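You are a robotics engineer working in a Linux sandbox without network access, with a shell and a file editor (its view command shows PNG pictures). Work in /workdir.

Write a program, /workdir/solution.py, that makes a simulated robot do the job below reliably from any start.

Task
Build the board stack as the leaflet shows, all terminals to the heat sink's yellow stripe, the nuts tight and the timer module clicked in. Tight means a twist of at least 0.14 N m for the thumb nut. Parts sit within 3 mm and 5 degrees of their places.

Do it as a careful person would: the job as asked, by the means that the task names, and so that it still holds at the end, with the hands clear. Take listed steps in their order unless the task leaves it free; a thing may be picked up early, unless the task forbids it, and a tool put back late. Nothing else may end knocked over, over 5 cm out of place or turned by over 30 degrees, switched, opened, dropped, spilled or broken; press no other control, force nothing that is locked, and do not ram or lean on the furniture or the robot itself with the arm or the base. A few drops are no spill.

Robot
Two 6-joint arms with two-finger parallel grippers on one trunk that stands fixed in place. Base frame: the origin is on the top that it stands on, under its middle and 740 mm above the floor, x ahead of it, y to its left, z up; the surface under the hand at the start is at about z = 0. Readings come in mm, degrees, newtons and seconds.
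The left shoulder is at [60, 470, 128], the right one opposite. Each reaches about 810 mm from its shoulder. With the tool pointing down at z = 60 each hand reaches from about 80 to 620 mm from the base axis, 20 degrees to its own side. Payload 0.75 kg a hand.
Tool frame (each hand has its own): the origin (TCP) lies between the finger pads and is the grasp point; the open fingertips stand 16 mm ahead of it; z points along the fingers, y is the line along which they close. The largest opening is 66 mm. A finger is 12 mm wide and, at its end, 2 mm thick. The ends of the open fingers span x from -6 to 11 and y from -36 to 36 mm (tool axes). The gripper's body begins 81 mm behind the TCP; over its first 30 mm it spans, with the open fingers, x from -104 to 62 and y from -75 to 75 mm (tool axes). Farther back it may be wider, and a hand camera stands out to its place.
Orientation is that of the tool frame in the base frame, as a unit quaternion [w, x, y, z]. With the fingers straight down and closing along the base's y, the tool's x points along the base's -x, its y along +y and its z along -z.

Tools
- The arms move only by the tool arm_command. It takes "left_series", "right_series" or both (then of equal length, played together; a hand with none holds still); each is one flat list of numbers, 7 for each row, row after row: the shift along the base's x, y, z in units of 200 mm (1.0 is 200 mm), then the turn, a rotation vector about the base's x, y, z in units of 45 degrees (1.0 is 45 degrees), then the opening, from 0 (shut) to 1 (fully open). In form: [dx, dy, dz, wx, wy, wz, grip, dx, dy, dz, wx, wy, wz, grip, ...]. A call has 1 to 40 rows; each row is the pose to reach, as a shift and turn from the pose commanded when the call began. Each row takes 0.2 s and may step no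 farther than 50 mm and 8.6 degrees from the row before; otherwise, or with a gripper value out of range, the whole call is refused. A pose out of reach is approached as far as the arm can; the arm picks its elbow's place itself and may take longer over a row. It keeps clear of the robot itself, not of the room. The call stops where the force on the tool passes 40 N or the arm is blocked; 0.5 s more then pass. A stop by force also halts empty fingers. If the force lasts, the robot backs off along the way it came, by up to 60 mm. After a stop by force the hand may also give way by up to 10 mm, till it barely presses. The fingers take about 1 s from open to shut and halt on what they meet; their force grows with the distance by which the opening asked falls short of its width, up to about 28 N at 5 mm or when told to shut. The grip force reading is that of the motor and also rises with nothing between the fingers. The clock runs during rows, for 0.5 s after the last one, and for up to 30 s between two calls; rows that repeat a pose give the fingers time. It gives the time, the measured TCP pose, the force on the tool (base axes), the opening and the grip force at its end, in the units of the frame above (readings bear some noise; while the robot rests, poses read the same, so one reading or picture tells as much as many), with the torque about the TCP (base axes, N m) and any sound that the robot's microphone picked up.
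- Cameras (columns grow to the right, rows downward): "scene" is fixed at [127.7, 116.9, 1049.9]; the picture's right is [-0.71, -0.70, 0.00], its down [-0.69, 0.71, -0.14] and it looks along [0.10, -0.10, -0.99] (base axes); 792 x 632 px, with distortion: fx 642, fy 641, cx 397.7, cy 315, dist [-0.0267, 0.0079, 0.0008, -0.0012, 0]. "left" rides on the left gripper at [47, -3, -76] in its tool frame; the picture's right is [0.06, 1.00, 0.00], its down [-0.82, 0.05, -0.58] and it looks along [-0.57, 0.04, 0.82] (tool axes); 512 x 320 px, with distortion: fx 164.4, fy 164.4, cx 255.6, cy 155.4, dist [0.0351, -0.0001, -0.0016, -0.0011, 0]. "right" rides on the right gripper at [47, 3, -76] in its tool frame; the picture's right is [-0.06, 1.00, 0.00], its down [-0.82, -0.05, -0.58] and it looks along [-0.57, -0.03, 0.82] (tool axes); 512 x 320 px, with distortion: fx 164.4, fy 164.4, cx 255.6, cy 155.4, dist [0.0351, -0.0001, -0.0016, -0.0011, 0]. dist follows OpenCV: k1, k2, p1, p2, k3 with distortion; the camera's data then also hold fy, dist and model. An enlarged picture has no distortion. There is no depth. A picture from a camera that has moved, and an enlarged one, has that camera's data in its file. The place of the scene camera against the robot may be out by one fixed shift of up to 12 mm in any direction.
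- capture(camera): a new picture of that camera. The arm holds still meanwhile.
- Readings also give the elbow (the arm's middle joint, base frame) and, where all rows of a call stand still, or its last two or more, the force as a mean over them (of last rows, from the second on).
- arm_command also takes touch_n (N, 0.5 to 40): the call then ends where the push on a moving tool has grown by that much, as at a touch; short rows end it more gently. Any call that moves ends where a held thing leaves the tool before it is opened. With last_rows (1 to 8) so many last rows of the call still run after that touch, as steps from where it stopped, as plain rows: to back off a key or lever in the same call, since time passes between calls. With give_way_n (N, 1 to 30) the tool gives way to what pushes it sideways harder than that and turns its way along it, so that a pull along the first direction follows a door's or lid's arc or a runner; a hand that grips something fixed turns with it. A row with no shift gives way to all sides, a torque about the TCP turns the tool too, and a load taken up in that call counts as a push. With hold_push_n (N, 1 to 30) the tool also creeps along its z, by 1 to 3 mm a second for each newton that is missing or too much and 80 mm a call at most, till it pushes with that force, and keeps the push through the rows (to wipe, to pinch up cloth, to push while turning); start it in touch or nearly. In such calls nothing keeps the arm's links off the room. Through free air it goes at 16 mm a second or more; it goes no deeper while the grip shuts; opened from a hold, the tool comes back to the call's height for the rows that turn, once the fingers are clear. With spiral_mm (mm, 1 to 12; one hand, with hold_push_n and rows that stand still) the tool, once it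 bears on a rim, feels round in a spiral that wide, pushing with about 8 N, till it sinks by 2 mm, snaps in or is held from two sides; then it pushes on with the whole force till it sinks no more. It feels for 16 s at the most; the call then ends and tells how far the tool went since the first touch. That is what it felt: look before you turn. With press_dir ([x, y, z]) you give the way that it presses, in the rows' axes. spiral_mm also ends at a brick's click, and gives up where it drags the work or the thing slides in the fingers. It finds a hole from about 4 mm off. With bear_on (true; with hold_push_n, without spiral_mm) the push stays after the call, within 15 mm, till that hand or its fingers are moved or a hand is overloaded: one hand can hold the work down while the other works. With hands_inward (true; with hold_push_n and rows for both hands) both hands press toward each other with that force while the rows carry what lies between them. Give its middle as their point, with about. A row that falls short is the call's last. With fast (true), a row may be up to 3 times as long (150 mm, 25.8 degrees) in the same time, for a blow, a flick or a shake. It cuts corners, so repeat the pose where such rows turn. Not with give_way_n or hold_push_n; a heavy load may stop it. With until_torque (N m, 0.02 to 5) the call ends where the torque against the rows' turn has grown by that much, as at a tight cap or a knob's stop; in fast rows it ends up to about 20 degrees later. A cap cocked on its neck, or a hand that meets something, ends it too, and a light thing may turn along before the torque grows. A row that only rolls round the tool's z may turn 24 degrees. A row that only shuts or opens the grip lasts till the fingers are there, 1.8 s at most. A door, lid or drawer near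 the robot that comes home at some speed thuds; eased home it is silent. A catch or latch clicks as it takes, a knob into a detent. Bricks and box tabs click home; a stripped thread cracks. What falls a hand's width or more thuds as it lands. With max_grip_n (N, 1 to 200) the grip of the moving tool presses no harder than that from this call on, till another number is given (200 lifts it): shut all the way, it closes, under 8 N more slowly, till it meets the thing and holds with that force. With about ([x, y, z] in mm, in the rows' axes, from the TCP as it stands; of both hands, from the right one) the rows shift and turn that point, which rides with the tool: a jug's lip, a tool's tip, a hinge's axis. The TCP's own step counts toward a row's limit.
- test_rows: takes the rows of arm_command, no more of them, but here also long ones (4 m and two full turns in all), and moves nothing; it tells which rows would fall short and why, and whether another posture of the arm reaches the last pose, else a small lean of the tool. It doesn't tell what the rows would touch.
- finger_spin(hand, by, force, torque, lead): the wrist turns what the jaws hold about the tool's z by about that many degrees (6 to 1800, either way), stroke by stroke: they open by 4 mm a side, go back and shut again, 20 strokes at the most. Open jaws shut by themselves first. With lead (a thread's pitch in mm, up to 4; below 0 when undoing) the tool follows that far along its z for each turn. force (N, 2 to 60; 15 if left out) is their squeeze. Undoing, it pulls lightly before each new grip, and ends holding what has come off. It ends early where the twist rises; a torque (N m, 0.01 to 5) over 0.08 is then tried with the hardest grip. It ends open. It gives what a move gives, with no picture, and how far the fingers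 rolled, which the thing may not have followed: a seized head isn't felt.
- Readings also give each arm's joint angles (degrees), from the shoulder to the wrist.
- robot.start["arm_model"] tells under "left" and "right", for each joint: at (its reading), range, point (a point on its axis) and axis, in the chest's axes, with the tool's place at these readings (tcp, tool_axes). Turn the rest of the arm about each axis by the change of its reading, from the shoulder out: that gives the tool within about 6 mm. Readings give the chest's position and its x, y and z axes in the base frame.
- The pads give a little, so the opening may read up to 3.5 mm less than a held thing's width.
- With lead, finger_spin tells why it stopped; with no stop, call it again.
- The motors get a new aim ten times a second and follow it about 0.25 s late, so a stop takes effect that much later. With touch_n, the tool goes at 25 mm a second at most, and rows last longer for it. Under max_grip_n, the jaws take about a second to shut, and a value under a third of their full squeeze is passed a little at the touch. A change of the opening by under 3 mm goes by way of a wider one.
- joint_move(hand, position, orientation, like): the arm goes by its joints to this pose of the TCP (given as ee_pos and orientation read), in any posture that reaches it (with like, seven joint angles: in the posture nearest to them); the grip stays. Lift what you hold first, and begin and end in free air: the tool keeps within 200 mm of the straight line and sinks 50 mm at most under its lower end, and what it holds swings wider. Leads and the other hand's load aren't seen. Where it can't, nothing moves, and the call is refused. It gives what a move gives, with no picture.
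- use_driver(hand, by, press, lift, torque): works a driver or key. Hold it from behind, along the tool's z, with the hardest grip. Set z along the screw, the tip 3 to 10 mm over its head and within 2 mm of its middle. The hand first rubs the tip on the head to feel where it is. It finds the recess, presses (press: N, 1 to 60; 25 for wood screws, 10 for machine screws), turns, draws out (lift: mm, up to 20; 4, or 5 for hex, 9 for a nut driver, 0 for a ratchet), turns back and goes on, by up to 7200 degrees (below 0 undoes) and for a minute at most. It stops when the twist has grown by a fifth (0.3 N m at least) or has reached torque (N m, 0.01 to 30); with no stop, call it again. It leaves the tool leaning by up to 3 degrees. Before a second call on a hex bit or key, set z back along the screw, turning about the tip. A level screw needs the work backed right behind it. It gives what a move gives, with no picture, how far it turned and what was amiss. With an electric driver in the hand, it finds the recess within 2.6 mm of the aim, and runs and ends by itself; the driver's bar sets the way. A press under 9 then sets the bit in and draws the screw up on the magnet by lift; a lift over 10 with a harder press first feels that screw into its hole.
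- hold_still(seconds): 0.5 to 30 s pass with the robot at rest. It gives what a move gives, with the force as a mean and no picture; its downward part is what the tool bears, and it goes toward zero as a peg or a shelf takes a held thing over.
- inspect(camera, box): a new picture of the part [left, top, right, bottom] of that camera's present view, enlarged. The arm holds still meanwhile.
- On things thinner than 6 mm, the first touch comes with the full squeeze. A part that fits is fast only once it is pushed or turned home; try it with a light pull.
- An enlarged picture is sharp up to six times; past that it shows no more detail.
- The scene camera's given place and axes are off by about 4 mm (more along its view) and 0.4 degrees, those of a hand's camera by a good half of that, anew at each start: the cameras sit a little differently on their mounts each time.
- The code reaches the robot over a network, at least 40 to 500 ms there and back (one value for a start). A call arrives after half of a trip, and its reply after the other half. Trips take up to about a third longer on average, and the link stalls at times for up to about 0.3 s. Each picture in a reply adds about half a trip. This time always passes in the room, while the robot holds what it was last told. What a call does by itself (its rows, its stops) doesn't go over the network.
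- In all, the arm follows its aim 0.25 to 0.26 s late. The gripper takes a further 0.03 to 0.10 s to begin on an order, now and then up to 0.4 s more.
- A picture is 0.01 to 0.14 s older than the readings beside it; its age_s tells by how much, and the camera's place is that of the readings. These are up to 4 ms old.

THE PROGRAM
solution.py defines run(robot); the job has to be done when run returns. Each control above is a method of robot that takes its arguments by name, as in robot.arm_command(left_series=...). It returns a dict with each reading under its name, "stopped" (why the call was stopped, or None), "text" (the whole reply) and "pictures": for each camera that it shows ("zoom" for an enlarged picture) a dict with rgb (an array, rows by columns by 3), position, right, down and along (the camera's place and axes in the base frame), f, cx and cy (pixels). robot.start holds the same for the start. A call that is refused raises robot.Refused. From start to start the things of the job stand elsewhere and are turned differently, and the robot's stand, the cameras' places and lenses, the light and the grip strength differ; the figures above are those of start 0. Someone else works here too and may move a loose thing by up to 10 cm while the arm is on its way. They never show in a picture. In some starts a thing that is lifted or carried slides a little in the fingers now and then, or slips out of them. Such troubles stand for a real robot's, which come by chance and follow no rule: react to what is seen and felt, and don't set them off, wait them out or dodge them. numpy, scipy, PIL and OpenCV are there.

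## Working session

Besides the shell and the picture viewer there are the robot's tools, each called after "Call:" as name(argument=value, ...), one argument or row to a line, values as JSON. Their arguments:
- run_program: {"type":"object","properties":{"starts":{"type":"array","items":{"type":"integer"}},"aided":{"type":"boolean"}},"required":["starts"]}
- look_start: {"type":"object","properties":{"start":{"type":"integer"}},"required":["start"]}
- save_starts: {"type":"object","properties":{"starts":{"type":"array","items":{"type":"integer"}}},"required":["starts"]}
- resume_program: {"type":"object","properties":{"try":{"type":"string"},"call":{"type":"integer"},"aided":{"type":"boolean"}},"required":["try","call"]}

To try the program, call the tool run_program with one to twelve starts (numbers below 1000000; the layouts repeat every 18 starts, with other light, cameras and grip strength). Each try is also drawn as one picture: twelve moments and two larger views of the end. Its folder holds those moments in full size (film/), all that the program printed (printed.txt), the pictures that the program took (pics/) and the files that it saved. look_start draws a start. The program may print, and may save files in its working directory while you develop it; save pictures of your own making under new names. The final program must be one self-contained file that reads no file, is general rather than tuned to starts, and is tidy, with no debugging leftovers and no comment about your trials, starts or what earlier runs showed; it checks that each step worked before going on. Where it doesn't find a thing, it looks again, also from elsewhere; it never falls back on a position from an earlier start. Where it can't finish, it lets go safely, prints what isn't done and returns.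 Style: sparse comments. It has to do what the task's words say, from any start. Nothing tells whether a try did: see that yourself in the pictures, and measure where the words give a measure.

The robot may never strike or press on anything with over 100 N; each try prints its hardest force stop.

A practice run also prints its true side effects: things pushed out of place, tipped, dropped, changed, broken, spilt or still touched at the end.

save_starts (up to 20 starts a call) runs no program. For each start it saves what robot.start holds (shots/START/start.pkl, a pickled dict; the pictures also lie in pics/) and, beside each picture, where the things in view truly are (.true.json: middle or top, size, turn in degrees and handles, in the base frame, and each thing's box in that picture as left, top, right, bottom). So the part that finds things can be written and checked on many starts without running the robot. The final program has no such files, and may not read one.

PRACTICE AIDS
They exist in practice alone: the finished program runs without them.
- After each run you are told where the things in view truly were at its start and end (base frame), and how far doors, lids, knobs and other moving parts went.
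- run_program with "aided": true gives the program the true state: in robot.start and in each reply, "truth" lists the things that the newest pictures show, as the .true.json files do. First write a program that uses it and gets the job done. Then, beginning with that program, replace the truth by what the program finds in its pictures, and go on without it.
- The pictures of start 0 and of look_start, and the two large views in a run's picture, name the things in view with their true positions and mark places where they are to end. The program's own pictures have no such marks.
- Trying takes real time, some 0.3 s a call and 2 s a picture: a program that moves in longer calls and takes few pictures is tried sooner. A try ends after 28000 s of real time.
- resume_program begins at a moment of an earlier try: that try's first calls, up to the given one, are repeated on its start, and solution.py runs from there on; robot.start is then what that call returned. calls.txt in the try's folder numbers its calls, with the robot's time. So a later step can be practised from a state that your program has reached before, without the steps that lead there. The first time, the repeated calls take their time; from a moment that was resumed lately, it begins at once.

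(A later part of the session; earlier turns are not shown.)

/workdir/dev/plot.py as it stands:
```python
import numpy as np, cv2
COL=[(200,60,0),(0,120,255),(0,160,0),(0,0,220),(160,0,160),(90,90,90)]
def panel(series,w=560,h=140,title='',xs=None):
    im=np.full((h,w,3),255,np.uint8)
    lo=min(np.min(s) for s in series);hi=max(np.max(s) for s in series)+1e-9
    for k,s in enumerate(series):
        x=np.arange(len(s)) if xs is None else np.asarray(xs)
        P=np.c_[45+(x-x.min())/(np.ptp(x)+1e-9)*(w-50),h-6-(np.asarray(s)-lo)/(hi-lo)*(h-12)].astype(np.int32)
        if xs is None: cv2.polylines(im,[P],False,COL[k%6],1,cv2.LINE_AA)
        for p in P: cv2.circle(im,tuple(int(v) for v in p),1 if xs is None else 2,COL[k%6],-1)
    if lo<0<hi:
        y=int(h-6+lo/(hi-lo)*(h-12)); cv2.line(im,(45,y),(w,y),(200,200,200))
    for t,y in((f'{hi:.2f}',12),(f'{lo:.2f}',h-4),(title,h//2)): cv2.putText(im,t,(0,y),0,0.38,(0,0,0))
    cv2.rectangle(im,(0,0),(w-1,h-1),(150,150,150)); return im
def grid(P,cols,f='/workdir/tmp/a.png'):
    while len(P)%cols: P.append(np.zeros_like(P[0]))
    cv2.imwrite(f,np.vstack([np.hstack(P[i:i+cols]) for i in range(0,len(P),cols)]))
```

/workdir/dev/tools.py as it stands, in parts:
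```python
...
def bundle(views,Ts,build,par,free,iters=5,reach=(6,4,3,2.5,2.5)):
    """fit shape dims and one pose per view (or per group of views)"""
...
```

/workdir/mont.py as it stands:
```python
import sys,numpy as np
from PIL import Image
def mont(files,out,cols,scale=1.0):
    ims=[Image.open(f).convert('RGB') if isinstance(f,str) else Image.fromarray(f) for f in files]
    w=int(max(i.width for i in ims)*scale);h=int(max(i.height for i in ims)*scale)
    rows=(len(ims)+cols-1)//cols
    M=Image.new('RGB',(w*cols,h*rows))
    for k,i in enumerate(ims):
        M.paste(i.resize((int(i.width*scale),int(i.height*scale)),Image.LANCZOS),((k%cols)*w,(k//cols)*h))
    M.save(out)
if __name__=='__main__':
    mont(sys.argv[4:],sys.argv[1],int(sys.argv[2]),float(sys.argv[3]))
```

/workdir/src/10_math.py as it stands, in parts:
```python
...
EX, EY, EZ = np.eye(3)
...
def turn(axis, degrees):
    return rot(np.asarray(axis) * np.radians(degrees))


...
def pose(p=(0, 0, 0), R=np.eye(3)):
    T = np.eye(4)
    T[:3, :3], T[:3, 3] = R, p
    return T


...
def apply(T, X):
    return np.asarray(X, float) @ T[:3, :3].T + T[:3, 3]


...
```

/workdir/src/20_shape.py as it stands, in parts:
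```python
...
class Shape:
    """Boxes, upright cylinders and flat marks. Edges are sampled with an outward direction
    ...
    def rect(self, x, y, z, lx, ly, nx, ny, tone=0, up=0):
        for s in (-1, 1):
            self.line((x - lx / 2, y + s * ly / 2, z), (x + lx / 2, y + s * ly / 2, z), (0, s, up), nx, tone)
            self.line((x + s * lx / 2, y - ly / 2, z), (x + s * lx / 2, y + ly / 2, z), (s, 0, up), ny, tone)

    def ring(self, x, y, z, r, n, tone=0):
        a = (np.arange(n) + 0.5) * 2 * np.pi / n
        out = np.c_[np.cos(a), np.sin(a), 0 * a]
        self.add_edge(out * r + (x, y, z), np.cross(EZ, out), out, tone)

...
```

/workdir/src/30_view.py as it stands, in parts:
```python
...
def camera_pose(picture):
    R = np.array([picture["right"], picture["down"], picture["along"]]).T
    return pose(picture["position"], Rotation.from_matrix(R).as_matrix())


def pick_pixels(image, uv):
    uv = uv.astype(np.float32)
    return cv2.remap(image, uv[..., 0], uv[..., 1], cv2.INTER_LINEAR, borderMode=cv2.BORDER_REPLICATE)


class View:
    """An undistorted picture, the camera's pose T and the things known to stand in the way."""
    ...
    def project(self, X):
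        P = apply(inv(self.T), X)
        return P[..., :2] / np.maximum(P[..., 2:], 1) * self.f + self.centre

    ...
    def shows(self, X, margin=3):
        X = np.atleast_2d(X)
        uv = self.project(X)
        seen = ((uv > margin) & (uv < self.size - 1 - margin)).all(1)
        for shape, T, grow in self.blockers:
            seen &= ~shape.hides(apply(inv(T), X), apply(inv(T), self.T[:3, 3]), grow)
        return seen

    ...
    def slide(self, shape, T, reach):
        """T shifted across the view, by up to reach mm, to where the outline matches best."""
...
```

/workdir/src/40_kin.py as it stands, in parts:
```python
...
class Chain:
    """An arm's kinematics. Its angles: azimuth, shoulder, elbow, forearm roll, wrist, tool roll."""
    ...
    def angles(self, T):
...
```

Call:
run_program(
  starts=[2],
  aided=true,
)

```text
start 2: the program ran to its end; ended at 492 s after 257 calls; force stops 0; side effects: none; picture: runs/006_start2/film.png
truly, at the start (base frame, mm): stacking board middle [140.0, 253.0, 18.0], turned 15.0 degrees; stacking board middle [172.0, 89.0, 9.0], turned -179.0 degrees; stacking board middle [325.0, 349.0, 18.0], turned -37.0 degrees; spacer middle [447.0, -83.0, 12.0], turned 163.0 degrees; spacer middle [216.0, -215.0, 12.0], turned -119.0 degrees; spacer middle [258.0, -234.0, 12.0], turned 130.0 degrees; spacer middle [422.0, -225.0, 18.0], turned 23.0 degrees; spacer middle [242.0, -165.0, 12.0], turned -156.0 degrees; spacer middle [456.0, -379.0, 6.0], turned -11.0 degrees; spacer middle [500.0, -244.0, 6.0], turned 86.0 degrees; spacer middle [446.0, -24.0, 12.0], turned -158.0 degrees; thumb nut middle [444.0, 15.0, 7.0], turned -139.0 degrees; thumb nut middle [344.0, 132.0, 7.0], turned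 75.0 degrees; thumb nut middle [308.0, -420.0, 7.0], turned -3.0 degrees; thumb nut middle [270.0, -73.0, 7.0], turned 61.0 degrees; timer module middle [116.0, -220.0, 14.0], turned -11.0 degrees
truly, at the end (base frame, mm): stacking board middle [140.0, 253.0, 18.0], turned 15.0 degrees; stacking board middle [172.0, 89.0, 9.0], turned -179.0 degrees; stacking board middle [325.0, 349.0, 18.0], turned -37.0 degrees; spacer middle [447.0, -83.0, 12.0], turned 163.0 degrees; spacer middle [216.0, -215.0, 12.0], turned -119.0 degrees; spacer middle [258.0, -234.0, 12.0], turned 130.0 degrees; spacer middle [422.0, -225.0, 18.0], turned 23.0 degrees; spacer middle [242.0, -165.0, 12.0], turned -156.0 degrees; spacer middle [456.0, -379.0, 6.0], turned -11.0 degrees; spacer middle [500.0, -244.0, 6.0], turned 86.0 degrees; spacer middle [446.0, -24.0, 12.0], turned -158.0 degrees; thumb nut middle [444.0, 15.0, 7.0], turned -139.0 degrees; thumb nut middle [344.0, 132.0, 7.0], turned 75.0 degrees; thumb nut middle [308.0, -420.0, 7.0], turned -3.0 degrees; thumb nut middle [270.0, -73.0, 7.0], turned 61.0 degrees; timer module middle [116.0, -220.0, 14.0], turned -11.0 degrees
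63] [-1.61  0.37 -0.23] [-0.01 -0.23  0.37] down [  2.7  -3.7 -13.4]
1 [-2.48  3.25 -1.84] [-0.18 -0.55 -0.04] [ 0.32  0.45 -1.44] [-0.68  0.05  1.46] down [ 1.  -1.6 -9.2]
2 [-1.94  3.31 -0.74] [-0.44  1.11  0.66] [-0.34 -0.59  0.26] [ 0.16 -0.59 -0.54] down [  1.   -1.2 -10.8]
0 [-2.    3.61  1.31] [-1.9   2.11 -3.99] [ 1.8  -1.59  4.81] [-1.4   0.71 -4.59] down [ -1.8   2.4 -20.9]
1 [-2.31  3.9  -1.36] [-0.21  0.2   0.34] [-0.11 -0.7   0.54] [-0.11  0.3  -0.46] down [  0.4  -0.7 -10.1]
2 [-1.48  3.34 -0.72] [-0.78  0.54  0.78] [ 0.32 -0.26 -0.72] [-0.78 -1.46  0.78] down [  0.6  -0.7 -12.3]
0 [-2.38  2.52  2.4 ] [-1.68 -0.48 -0.7 ] [ 0.82  1.92 -1.2 ] [-0.28 -1.08  4.  ] down [ 0.9 -2.7 -6.4]
1 [-1.21  3.62  0.28] [-1.51  0.92 -1.42] [ 0.69  0.32 -0.02] [-0.71 -1.48 -0.62] down [  1.3  -1.1 -10.3]
2 [-1.43  3.19 -1.58] [-0.73  1.09 -0.08] [ 1.67 -0.11 -0.28] [-1.03  0.39 -0.38] down [ 0.6 -1.1 -9.8]
0 [-3.48  3.84 -0.57] [-1.28 -0.06 -1.87] [-0.38 -0.36  0.03] [-0.58 -0.16  0.03] down [  0.6   1.3 -12.6]
1 [-3.02  3.57 -3.32] [ 1.08 -0.13  0.08] [ 0.28 -0.43  0.98] [-0.22  0.07 -1.82] down [  0.7  -0.5 -10. ]
2 [-1.11  4.1  -0.2 ] [-1.41 -0.3   0.6 ] [-0.11 -0.3  -1.9 ] [ 0.59  0.7  -0.3 ] down [  0.9  -1.3 -10.6]
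0 [-2.46  3.91  0.33] [-0.76  1.01 -0.97] [-1.26 -0.19 -0.47] [ 1.14 -0.19  2.83] down [ -0.5  -0.9 -10.3]
1 [-1.52  3.59 -2.42] [-0.52 -0.31 -0.12] [-0.72 -1.21 -1.82] [0.08 1.39 0.38] down [ 1.1 -1.5 -7.1]
2 [-3.47  3.41  1.73] [ 0.13 -0.69 -1.27] [ 1.23  0.31 -0.77] [-0.17  0.51  0.33] down [  1.3  -0.9 -11.2]
0 [-1.79  4.52 -3.82] [-0.79 -0.48 -0.42] [-0.99 -0.88  3.78] [ 0.61  2.32 -3.02] down [  0.3   0.3 -19.1]
1 [-1.53  3.25 -1.16] [-0.53  0.05 -0.86] [-0.23  0.15 -0.36] [-0.23  0.15  0.04] down [ 1.  -1.3 -9.1]
2 [-2.32  3.44 -0.78] [-1.42 -0.56  2.42] [ 0.38 -0.36 -0.88] [ 0.38  0.94 -0.38] down [  0.9  -1.8 -11.5]
0 [-2.96  1.59 -0.34] [-1.66  1.49 -1.44] [-0.06  0.39 -0.14] [-0.56 -0.61  0.26] down [  1.   -1.6 -14.9]
1 [-3.41  3.88  0.31] [ 0.59 -0.42 -0.19] [-0.71 -1.52 -0.99] [0.09 1.88 1.01] down [  0.7  -1.8 -10.6]
2 [-3.    3.02  0.7 ] [0.4  0.12 0.5 ] [-0.1   0.02 -1.2 ] [-0.2  -0.28 -0.2 ] down [  1.   -1.5 -11.2]
0 [-1.47  5.51 -1.6 ] [-1.27  0.61 -0.8 ] [-0.97  0.21 -0.5 ] [ 0.93 -2.09  2.3 ] down [  1.8  -1.8 -10.4]
1 [-2.6   3.69 -0.46] [ 0.4  -0.91 -0.66] [-0.1   0.09 -0.56] [1.4  0.39 1.44] down [  0.6  -0.2 -10.1]
2 [-2.01  2.89  0.91] [-1.31 -0.31 -0.99] [ 0.49 -0.61 -0.59] [0.59 0.39 0.91] down [  0.5  -0.4 -11.1]
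```

```bash
cd /workdir; D=$(ls -d runs/*|tail -1); head -c 1800 $D/printed.txt; cd $D/pics; F=($(ls *zoom.png)); echo ${#F[@]}; python3 /workdir/mont.py /workdir/tmp/b.png 4 0.8 ${F[0]} ${F[8]} ${F[15]} ${F[@]:21:3} ${F[24]} ${F[28]} ${F[32]} ${F[33]} ${F[36]} ${F[37]}; python3 /workdir/mont.py /workdir/tmp/a.png 2 1.3 ${F[@]: -4}
```

```text
[[-175.    -92.77   -9.24 -174.96 -105.02 -175.05]
 [ 175.     81.23  166.76  175.04  125.98  174.95]] [[-174.96  -92.78   -9.23 -175.02 -105.03 -174.95]
 [ 175.04   81.22  166.77  174.98  125.97  175.05]] [305.86 299.98 199.72] [-52.33  33.26  40.74   0.08 106.67 -52.31]
0 [-2.91  1.57  0.37] [-0.11  1.07 -0.63] [-1.61  0.37 -0.23] [-0.01 -0.23  0.37] down [  2.7  -3.7 -13.4]
1 [-2.48  3.25 -1.84] [-0.18 -0.55 -0.04] [ 0.32  0.45 -1.44] [-0.68  0.05  1.46] down [ 1.  -1.6 -9.2]
2 [-1.94  3.31 -0.74] [-0.44  1.11  0.66] [-0.34 -0.59  0.26] [ 0.16 -0.59 -0.54] down [  1.   -1.2 -10.8]
0 [-2.    3.61  1.31] [-1.9   2.11 -3.99] [ 1.8  -1.59  4.81] [-1.4   0.71 -4.59] down [ -1.8   2.4 -20.9]
1 [-2.31  3.9  -1.36] [-0.21  0.2   0.34] [-0.11 -0.7   0.54] [-0.11  0.3  -0.46] down [  0.4  -0.7 -10.1]
2 [-1.48  3.34 -0.72] [-0.78  0.54  0.78] [ 0.32 -0.26 -0.72] [-0.78 -1.46  0.78] down [  0.6  -0.7 -12.3]
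0 [-2.38  2.52  2.4 ] [-1.68 -0.48 -0.7 ] [ 0.82  1.92 -1.2 ] [-0.28 -1.08  4.  ] down [ 0.9 -2.7 -6.4]
1 [-1.21  3.62  0.28] [-1.51  0.92 -1.42] [ 0.69  0.32 -0.02] [-0.71 -1.48 -0.62] down [  1.3  -1.1 -10.3]
2 [-1.43  3.19 -1.58] [-0.73  1.09 -0.08] [ 1.67 -0.11 -0.28] [-1.03  0.39 -0.38] down [ 0.6 -1.1 -9.8]
0 [-3.48  3.84 -0.57] [-1.28 -0.06 -1.87] [-0.38 -0.36  0.03] [-0.58 -0.16  0.03] down [  0.6   1.3 -12.6]
1 [-3.02  3.57 -3.32] [ 1.08 -0.13  0.08] [ 0.28 -0.43  0.98] [-0.22  0.07 -1.82] down [  0.7  -0.5 -10. ]
2 [-1.11  4.1  -0.2 ] [-1.41 -0.3   0.6 ] [-0.11 -0.3  -1.9 ] [ 0.59  0.7  -0.3 ] down [  0.9  -1.3 -10.6]
0 [-2.46  3.91  0.33] [-0.76  1.01 -0.97] [-1.26 -0.19 -0.47] [ 1.14 -0.19  2.83] down [ -0.5  -0.9 -10.3]
1 [-1.52  3.59 -2.42] [-0.52 -0.31 -0.12] [-0.72 -1.21 -1.82] [0.08 1.39 0.38] down [ 1.1 -1.5 -7.1]
2 [-3.47  3.41  1.73] [ 0.13 -0.69 -1.27] [ 44
```

View /workdir/tmp/b.png

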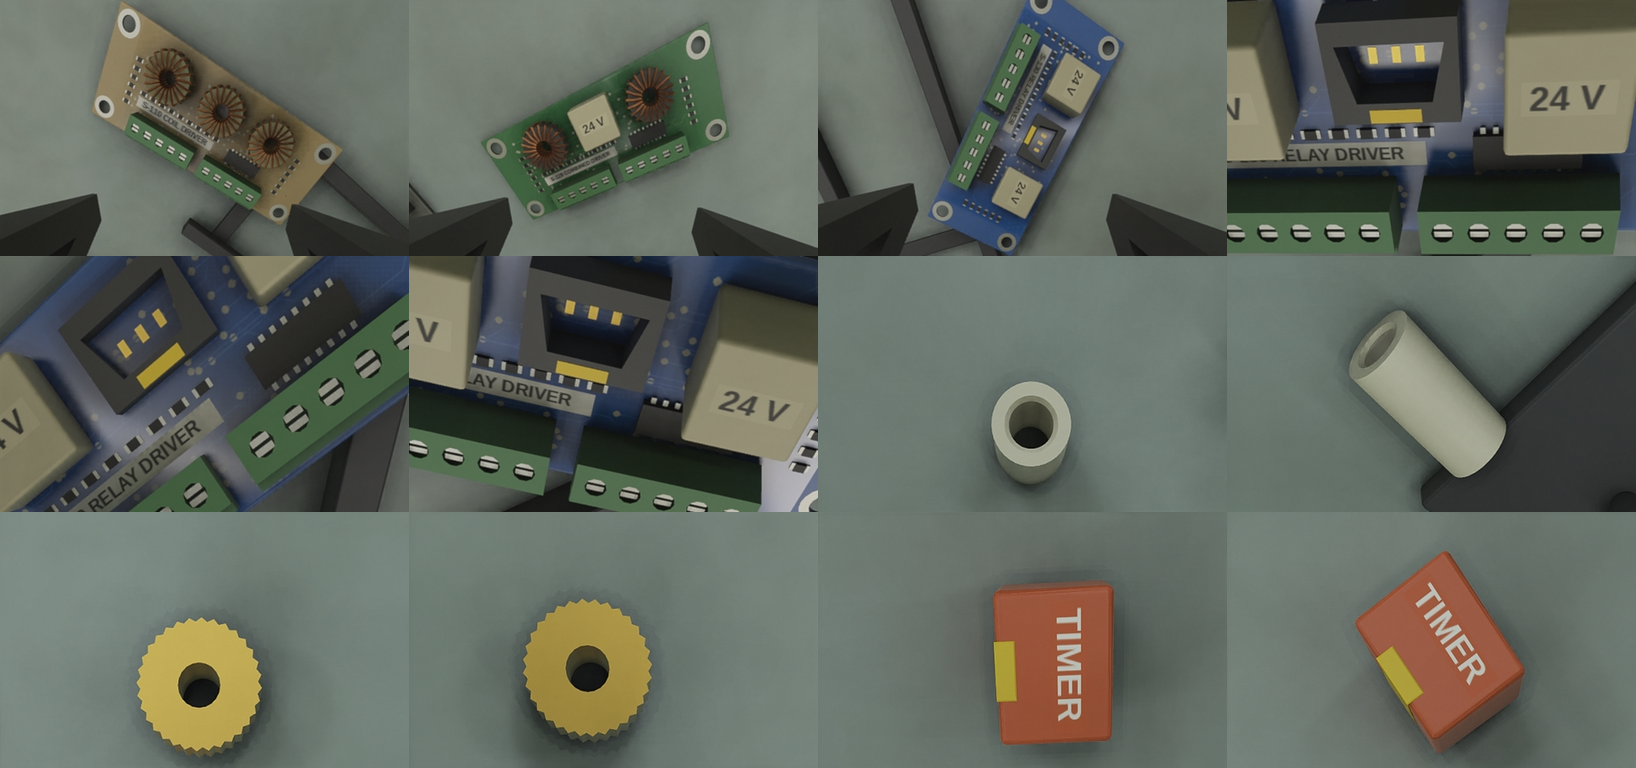

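View /workdir/tmp/a.png

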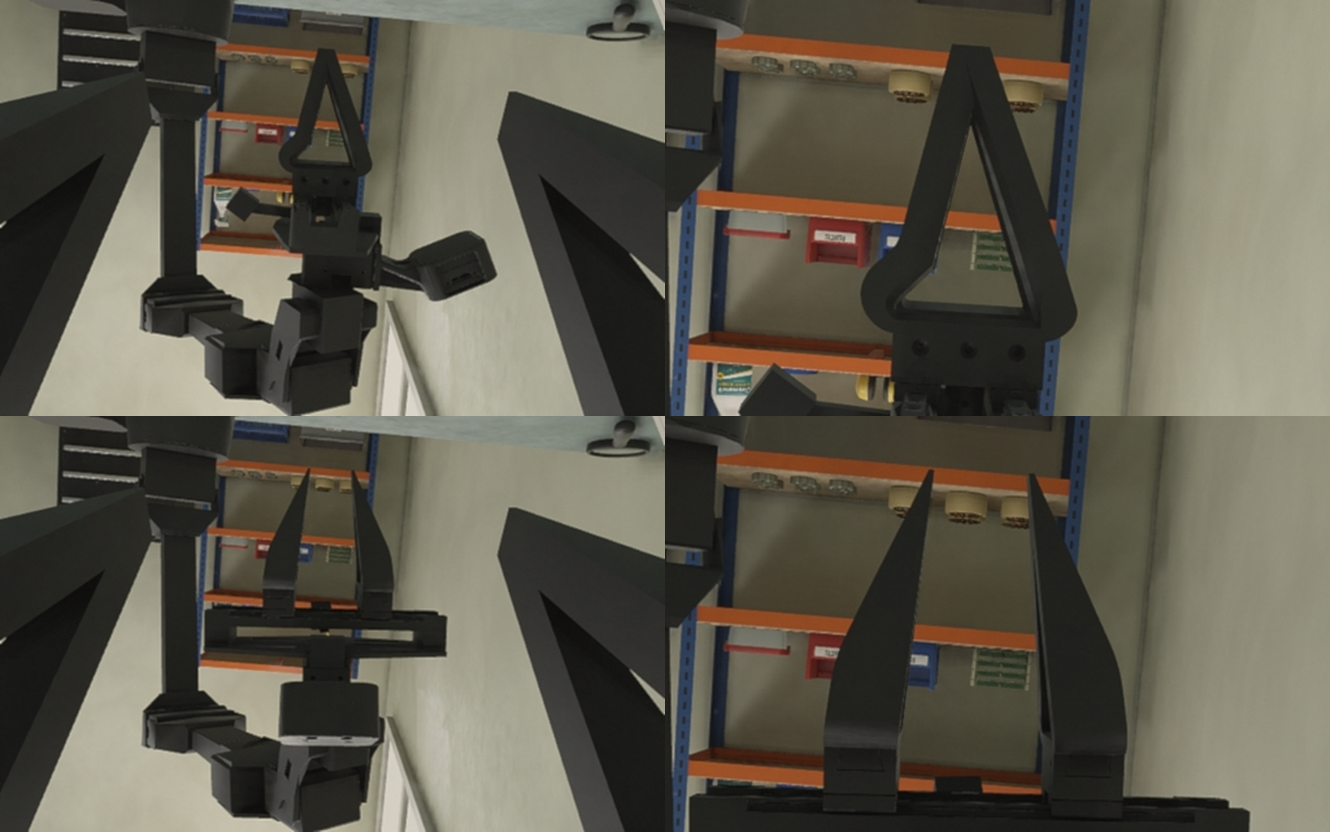

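```bash
cd /workdir; cat > tmp/an3.py <<'E'
import sys; sys.path.insert(0,'/workdir/dev')
from tools import *
L=pickle.load(open('/workdir/runs/006_start2/log.pkl','rb')); K=Chain(L[0][1],'left')
def rd(r): q=r['left_orientation'];return pose(r['left_ee_pos'],Rotation.from_quat([*q[1:],q[0]]).as_matrix())
M=[e for e in L if e[0]=='move'];pq=pc=None;D=[]
for i,e in enumerate(M[:160]):
    q=np.degrees(K.angles(rd(e[4])));c=np.degrees(K.angles(e[3][-1]))
    if pq is not None:
        if 19<i<47: print(e[2].ljust(4),'dc',(c-pc)[:5],'dq',(q-pq)[:5],'err',(q-c)[:5])
        if e[2]=='d' and M[i-1][2]=='d': D.append(np.r_[c-pc,q-pq])
    pq,pc=q,c
D=np.array(D);E=D[:,6:]-D[:,:6];print(E.std(0),D[:,:6].std(0));print(np.corrcoef(E.T))
grid([panel([D[:,6+j],D[:,j]],xs=D[:,j],w=300,h=200) for j in range(6)],3)
E
python3 tmp/an3.py
```

```text
     dc [13.67 -5.17 -0.77 -9.62 -6.26] dq [13.49 -2.83 -0.23 -9.45 -5.95] err [ 0.41  1.19  0.3  -1.27  1.6 ]
a    dc [-3.54 -2.96  7.93  0.91 -6.35] dq [-2.81 -3.23  7.   -0.02 -6.1 ] err [ 1.14  0.92 -0.62 -2.2   1.84]
a    dc [-0.55  2.57 -0.34  1.17 -0.9 ] dq [-0.61  0.61  0.24  1.17 -0.92] err [ 1.09 -1.04 -0.04 -2.2   1.82]
a    dc [-0.19 -2.6  -0.97  0.47 -0.34] dq [-0.34 -0.64 -0.64  0.93 -0.62] err [ 0.94  0.92  0.3  -1.74  1.54]
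a    dc [ 0.32  2.59  1.45 -0.59  0.68] dq [ 0.08  0.78  0.63 -0.51  0.16] err [ 0.69 -0.89 -0.53 -1.65  1.01]
down dc [ 0.    1.75  2.01 -0.53 -3.72] dq [-0.09  1.52  2.31 -0.12 -3.19] err [ 0.61 -1.13 -0.22 -1.25  1.55]
     dc [-13.8   -4.14  -5.94  30.79  15.79] dq [-14.24  -2.97  -4.16  31.88  13.67] err [ 0.17  0.04  1.56 -0.15 -0.56]
     dc [-0.05  1.21  3.63  1.3  -4.42] dq [-0.34 -0.07  2.8   1.54 -3.74] err [-0.11 -1.24  0.73  0.09  0.12]
d    dc [0. 0. 0. 0. 0.] dq [ 0.13  0.65  0.23 -0.13 -0.29] err [ 0.01 -0.58  0.96 -0.04 -0.16]
d    dc [-0.01  0.59 -0.97  0.04  0.17] dq [ 0.02  0.49 -0.93 -0.09  0.17] err [ 0.05 -0.68  1.   -0.17 -0.17]
d    dc [-0.03  0.1  -0.03  0.13 -0.  ] dq [-0.1   0.2  -0.29  0.06  0.25] err [-0.02 -0.58  0.74 -0.24  0.09]
d    dc [ 0.07 -0.1   0.26  0.07 -0.26] dq [-0.03 -0.21  0.57  0.44 -0.57] err [-0.11 -0.69  1.05  0.13 -0.22]
down dc [ 0.    1.65  2.11  1.23 -3.41] dq [ 0.06  0.46  1.72  0.92 -2.96] err [-0.05 -1.88  0.66 -0.18  0.23]
     dc [ 10.63   1.8  -14.97 -26.59  21.52] dq [ 11.09   2.58 -14.96 -27.37  21.97] err [ 0.41 -1.1   0.68 -0.96  0.67]
     dc [-0.13  1.36  3.17 -0.03 -4.53] dq [ 0.13  1.13  2.39 -0.2  -3.9 ] err [ 0.67 -1.33 -0.1  -1.13  1.3 ]
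d    dc [-0.  0.  0. -0.  0.] dq [ 0.12  1.34  0.21 -0.24 -0.42] err [ 0.79  0.01  0.12 -1.37  0.88]
d    dc [-0.79  0.01 -0.11  1.41 -0.86] dq [-0.83 -0.2  -0.01  1.38 -0.76] err [ 0.74 -0.2   0.21 -1.39  0.97]
d    dc [ 0.05  0.19 -0.1  -0.01 -0.12] dq [-0.02  0.28 -0.07  0.15 -0.28] err [ 0.68 -0.12  0.25 -1.23  0.81]
d    dc [ 0.06 -0.08 -0.03 -0.16  0.17] dq [-0.01 -0.07 -0.2  -0.49  0.24] err [ 0.61 -0.1   0.07 -1.55  0.88]
down dc [ 0.    1.31  2.29  0.   -3.6 ] dq [-0.02  0.38  2.03  0.02 -3.35] err [ 0.59 -1.03 -0.18 -1.54  1.13]
     dc [-9.42 -7.87  3.41 15.68 -5.17] dq [-9.65 -6.65  3.99 16.51 -6.37] err [ 0.36  0.2   0.4  -0.7  -0.08]
a    dc [-1.4  -3.96  9.05  1.69 -5.49] dq [-1.42 -3.88  8.6   1.49 -5.01] err [ 0.34  0.28 -0.05 -0.9   0.4 ]
a    dc [-0.07  2.95 -1.53  0.39  0.04] dq [-0.3   0.86 -0.36  0.48 -0.22] err [ 0.12 -1.81  1.12 -0.81  0.14]
a    dc [ 0.55  0.02 -0.12  0.1   0.74] dq [ 0.21  0.13 -0.02  0.65  0.32] err [-0.21 -1.7   1.22 -0.26 -0.28]
a    dc [-0.39 -2.43 -0.11 -0.79 -0.79] dq [-0.13 -0.49 -0.43 -0.6   0.04] err [ 0.05  0.24  0.89 -0.06  0.55]
down dc [ 0.    1.55  2.33  0.97 -3.7 ] dq [ 0.03 -0.17  1.97  0.74 -3.95] err [ 0.08 -1.48  0.53 -0.29  0.3 ]
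     dc [  8.85  -4.67  -2.9  -15.9    5.38] dq [  9.14  -2.95  -2.6  -16.65   5.37] err [ 0.37  0.25  0.83 -1.03  0.29]
[0.09 0.15 0.15 0.22 0.19 0.24] [0.29 0.27 0.3  0.62 0.4  0.59]
[[ 1.    0.05  0.01 -0.25 -0.05  0.44]
 [ 0.05  1.   -0.46 -0.13 -0.18  0.02]
 [ 0.01 -0.46  1.    0.11 -0.54 -0.06]
 [-0.25 -0.13  0.11  1.    0.   -0.59]
 [-0.05 -0.18 -0.54  0.    1.    0.03]
 [ 0.44  0.02 -0.06 -0.59  0.03  1.  ]]
```

View /workdir/tmp/a.png

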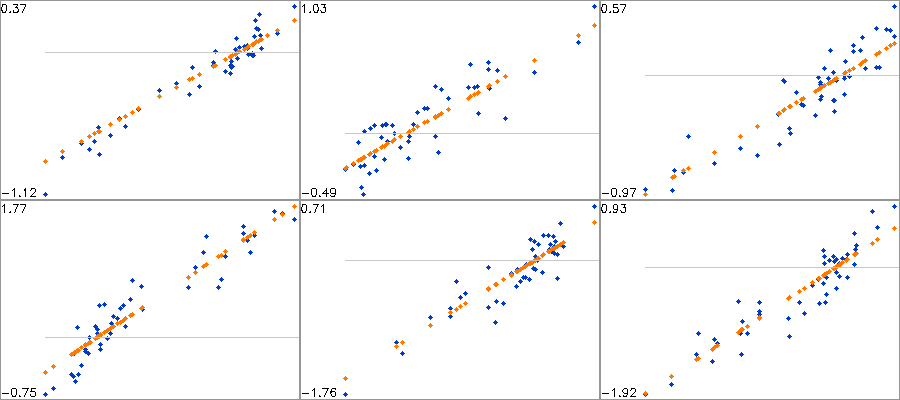

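```bash
cd /workdir; cat > tmp/col.py <<'E'
import sys,json; sys.path.insert(0,'/workdir/dev')
from tools import *
def und(p):
    K=np.array([[p['f'],0,p['cx']],[0,p['fy'],p['cy']],[0,0,1]]);K2=K.copy();K2[1,1]=p['f']
    return {**p,'rgb':cv2.undistort(p['rgb'],K,p['dist'],None,K2)}
def feat(c): l=np.log(c+4.);return np.stack([l[...,0]-l[...,1],l[...,2]-l[...,1],l.max(-1)],-1)
tiles=[]
for i in range(18):
    s=pickle.load(open(f'/workdir/shots/{i}/start.pkl','rb'));o=''
    for cam in('scene','right'):
        p=und(s['pictures'][cam]);v=View(p,camera_pose(p))
        G=np.stack(np.meshgrid(np.arange(80,400,8),np.arange(-300,300,8),[0]),-1).reshape(-1,3);G=G[v.shows(G)]
        c=pick_pixels(v.rgb,v.project(G)[None])[0].astype(float);c=c[c[:,1]>0.75*np.percentile(c[:,1],75)];ref=np.median(c,0)
        F=feat(s['pictures'][cam]['rgb'].astype(float)*110/ref)-feat(np.full(3,110.));D={}
        for t in json.load(open(f'/workdir/shots/{i}/pics/000_{cam}.true.json'))['things']:
            l,tp,r,b=t['box'];f=F[max(tp,0):b+1,max(l,0):r+1].reshape(-1,3)
            if len(f)<9 or t['name'][:2]=='st':continue
            k=f[:,2] if t['name']=='spacer' else f[:,0]-f[:,1]
            D.setdefault(t['name'][:2],[]).append(np.median(f[k>=np.percentile(k,75)],0))
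        o+=f' |{ref.astype(int)} '+' '.join(f'{k}{np.median(x,0)}' for k,x in D.items())
        if cam=='scene':
            g=np.stack(np.meshgrid(np.arange(750,-150,-3.),np.arange(550,-550,-3.),[0],indexing='ij'),-1)[:,:,0]
            im=cv2.remap(v.rgb,*v.project(g).astype(np.float32).transpose(2,0,1),1)
            for x in range(0,701,100): im[(750-x)//3,::4]=(255,0,0)
            for y in range(-400,401,200): im[::4,(550-y)//3]=(255,0,0)
            tiles.append(im)
    if i%2==0: print(i,o)
mont([tiles[i] for i in(0,1,3,4,6,8,9,11,13,15,16,17)],'/workdir/tmp/a.png',4)
E
python3 tmp/col.py
```

```text
Traceback (most recent call last):
  File "/workdir/tmp/col.py", line 16, in <module>
    l,tp,r,b=t['box'];f=F[max(tp,0):b+1,max(l,0):r+1].reshape(-1,3)
             ~^^^^^^^
KeyError: 'box'
```

View /workdir/tmp/a.png

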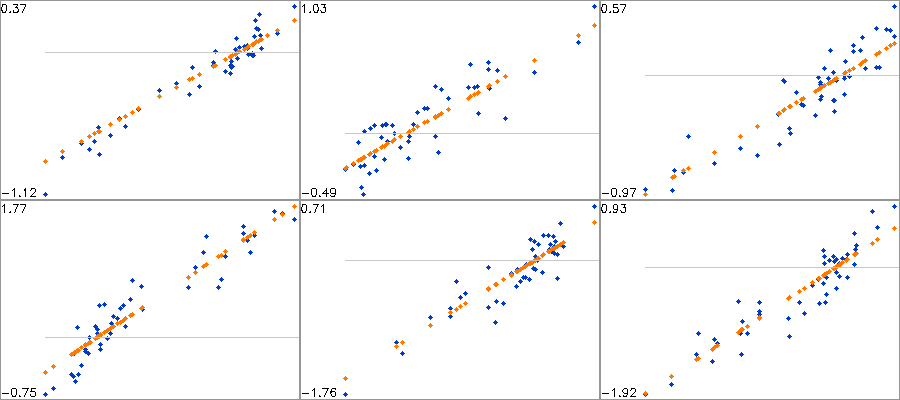

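```bash
cd /workdir; sed -i "s/l,tp,r,b=t\['box'\]/l,tp,r,b=t.get('box',[0,0,0,0])/" tmp/col.py; rm tmp/a.png; python3 tmp/col.py
```

```text
0  |[108 117 106] sp[ 0.08 -0.04  0.26] th[ 0.25 -0.58  0.37] ti[ 0.61 -0.24  0.31] |[115 126 111] sp[ 0.08 -0.03  0.2 ] th[ 0.14 -0.32  0.11]
2  |[125 128 114] sp[ 0.07 -0.02  0.38] th[ 0.26 -0.63  0.16] ti[ 0.63 -0.25  0.34] |[124 138 129] sp[ 0.09 -0.05  0.29] th[ 0.21 -0.6   0.19]
4  |[119 125 113] sp[ 0.08 -0.02  0.44] th[ 0.26 -0.69  0.04] ti[ 0.68 -0.32  0.34] |[126 132 118] sp[ 0.07 -0.03  0.3 ] th[ 0.23 -0.58  0.26]
6  |[124 134 116] sp[ 0.08 -0.04  0.17] th[ 0.26 -0.72 -0.32] ti[ 0.72 -0.39  0.04] |[116 129 118] sp[ 0.08 -0.03  0.25] th[ 0.23 -0.6   0.28] ti[ 0.6  -0.52  0.21]
8  |[135 150 137] sp[ 0.07 -0.04  0.11] th[ 0.21 -0.64 -0.45] ti[ 0.69 -0.31 -0.13] |[149 163 148] sp[ 0.07 -0.02  0.18] th[ 0.2  -0.56  0.23] ti[ 0.46 -0.24 -0.27]
10  |[121 135 124] sp[ 0.08 -0.03  0.38] th[ 0.25 -0.6   0.21] ti[ 0.65 -0.26  0.31] |[69 68 62] sp[ 0.01 -0.07  0.79] th[ 0.19 -0.68  0.69]
12  |[114 124 107] sp[ 0.09 -0.03  0.24] th[ 0.27 -0.65  0.26] ti[ 0.66 -0.59  0.13] |[110 120 104] sp[ 0.08 -0.03  0.35] th[ 0.08 -0.05  0.29] ti[ 0.66 -0.29  0.35]
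14  |[ 96 101  86] sp[ 0.08 -0.    0.39] th[ 0.26 -0.63  0.25] ti[ 0.66 -0.29  0.32] |[ 98 109  95] sp[ 0.1  -0.04  0.33] th[ 0.29 -0.69  0.08]
16  |[109 112  94] sp[ 0.06 -0.    0.43] th[ 0.28 -0.73  0.03] ti[ 0.64 -0.31  0.34] |[124 129 109] sp[ 0.07 -0.02  0.27] th[ 0.25 -0.61  0.2 ]
```

View /workdir/tmp/a.png

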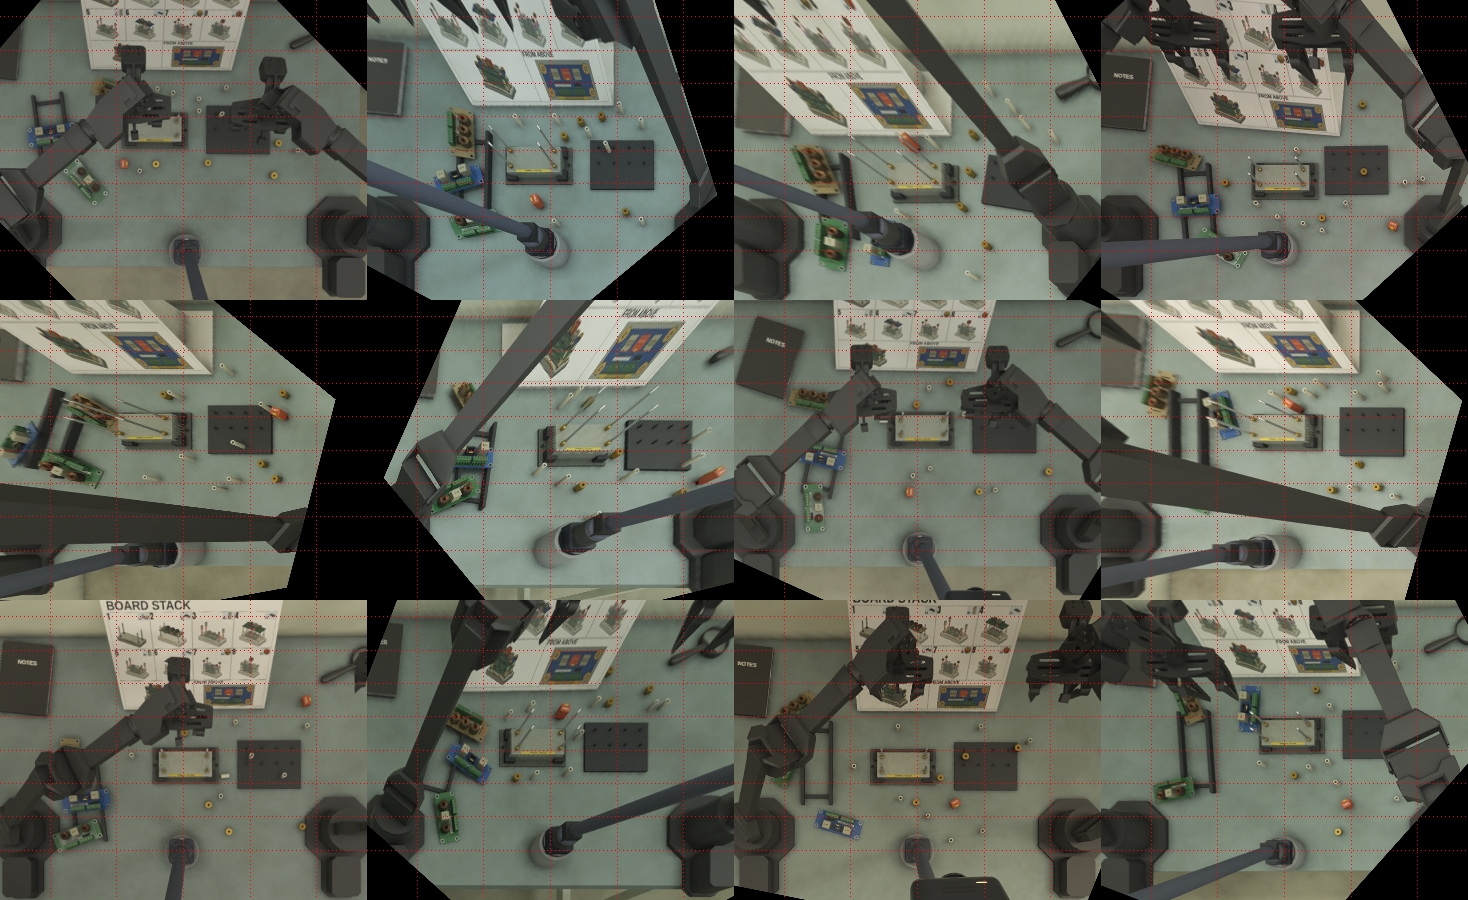

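```bash
cd /workdir; cat > tmp/bd.py <<'E'
import sys; sys.path.insert(0,'/workdir/dev')
from tools import *
L=pickle.load(open('/workdir/runs/006_start2/log.pkl','rb'));th=L[0][1]['truth']
def build(p):
    s=Shape(); s.box(0,0,0,2,p['l'],p['w']); s.rect(0,0,2,p['l'],p['w'],24,12)
    for a in(-1,1):
        s.box(a*p['tx'],p['ty'],2,p['tz'],p['tl'],p['tw']); s.rect(a*p['tx'],p['ty'],p['tz'],p['tl'],p['tw'],8,3)
        for b in(-1,1):
            s.ring(a*63,b*p['py'],2,p['ro'],12,1); s.ring(a*63,b*p['py'],2,p['ri'],10,-1)
    return s
par=dict(l=140,w=58,py=22,ro=6,ri=3.6,tx=23,ty=-22,tz=14,tl=42,tw=10)
V=[];TS=[];tags=[];sh=build(par)
for e in L:
    if e[0]!='pic' or e[2] not in('tan','green','blue'): continue
    t=th[('tan','green','blue').index(e[2])];p=e[3]['pictures']['zoom'];v=View(p,camera_pose(p));F=[]
    for a in range(0,360,45) if t['tilt'] else [0]:
        R=turn(turn(EZ,a)@EX,t['tilt'])@turn(EZ,t['yaw']);T=pose(t['centre']-R[:,2]*9,R)
        F+=[Fit([v],sh,T,[15]*3+[8]*3,r,start=v.slide(sh,T,16)) for r in(3,6)]
    f=max(F,key=lambda f:f.share);V.append(v);TS.append(f.T);tags.append(e[2]);print(round(f.share,2),end=' ')
par,TS=bundle(V,TS,build,par,list(par))
pickle.dump((TS,tags),open('/workdir/tmp/bd.pkl','wb'))
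out=[]
for c in('tan','green','blue'):
  for z in(2,{'tan':15,'green':18,'blue':12}[c]):
    g=np.stack([*np.meshgrid(np.arange(-75,75,.2),np.arange(32,-32,-.2)),np.full((320,750),z)],-1)
    im=np.median([cv2.remap(v.rgb,*v.project(apply(T,g)).astype(np.float32).transpose(2,0,1),2) for v,T,t in zip(V,TS,tags) if t==c],0).astype(np.uint8)
    im[10::50,::5]=(255,0,0);im[::5,25::50]=(255,0,0);im[160,::2]=255;im[::2,375]=255
    out.append(im)
mont(out,'/workdir/tmp/a.png',2)
E
python3 tmp/bd.py
```

```text
0.79 0.78 0.77 0.75 0.8 0.79 0.77 0.87 0.85 0.84 0.92 0.69 0.83 0.87 0.8 0.85 0.76 0.83 0.82 0.84 0.74 median px 0.233 l=139.68(0.08), w=57.91(0.05), py=21.99(0.02), ro=6.07(0.02), ri=3.44(0.02), tx=23.58(0.04), ty=-22.18(0.05), tz=12.90(0.11), tl=41.28(0.08), tw=8.77(0.06)
```

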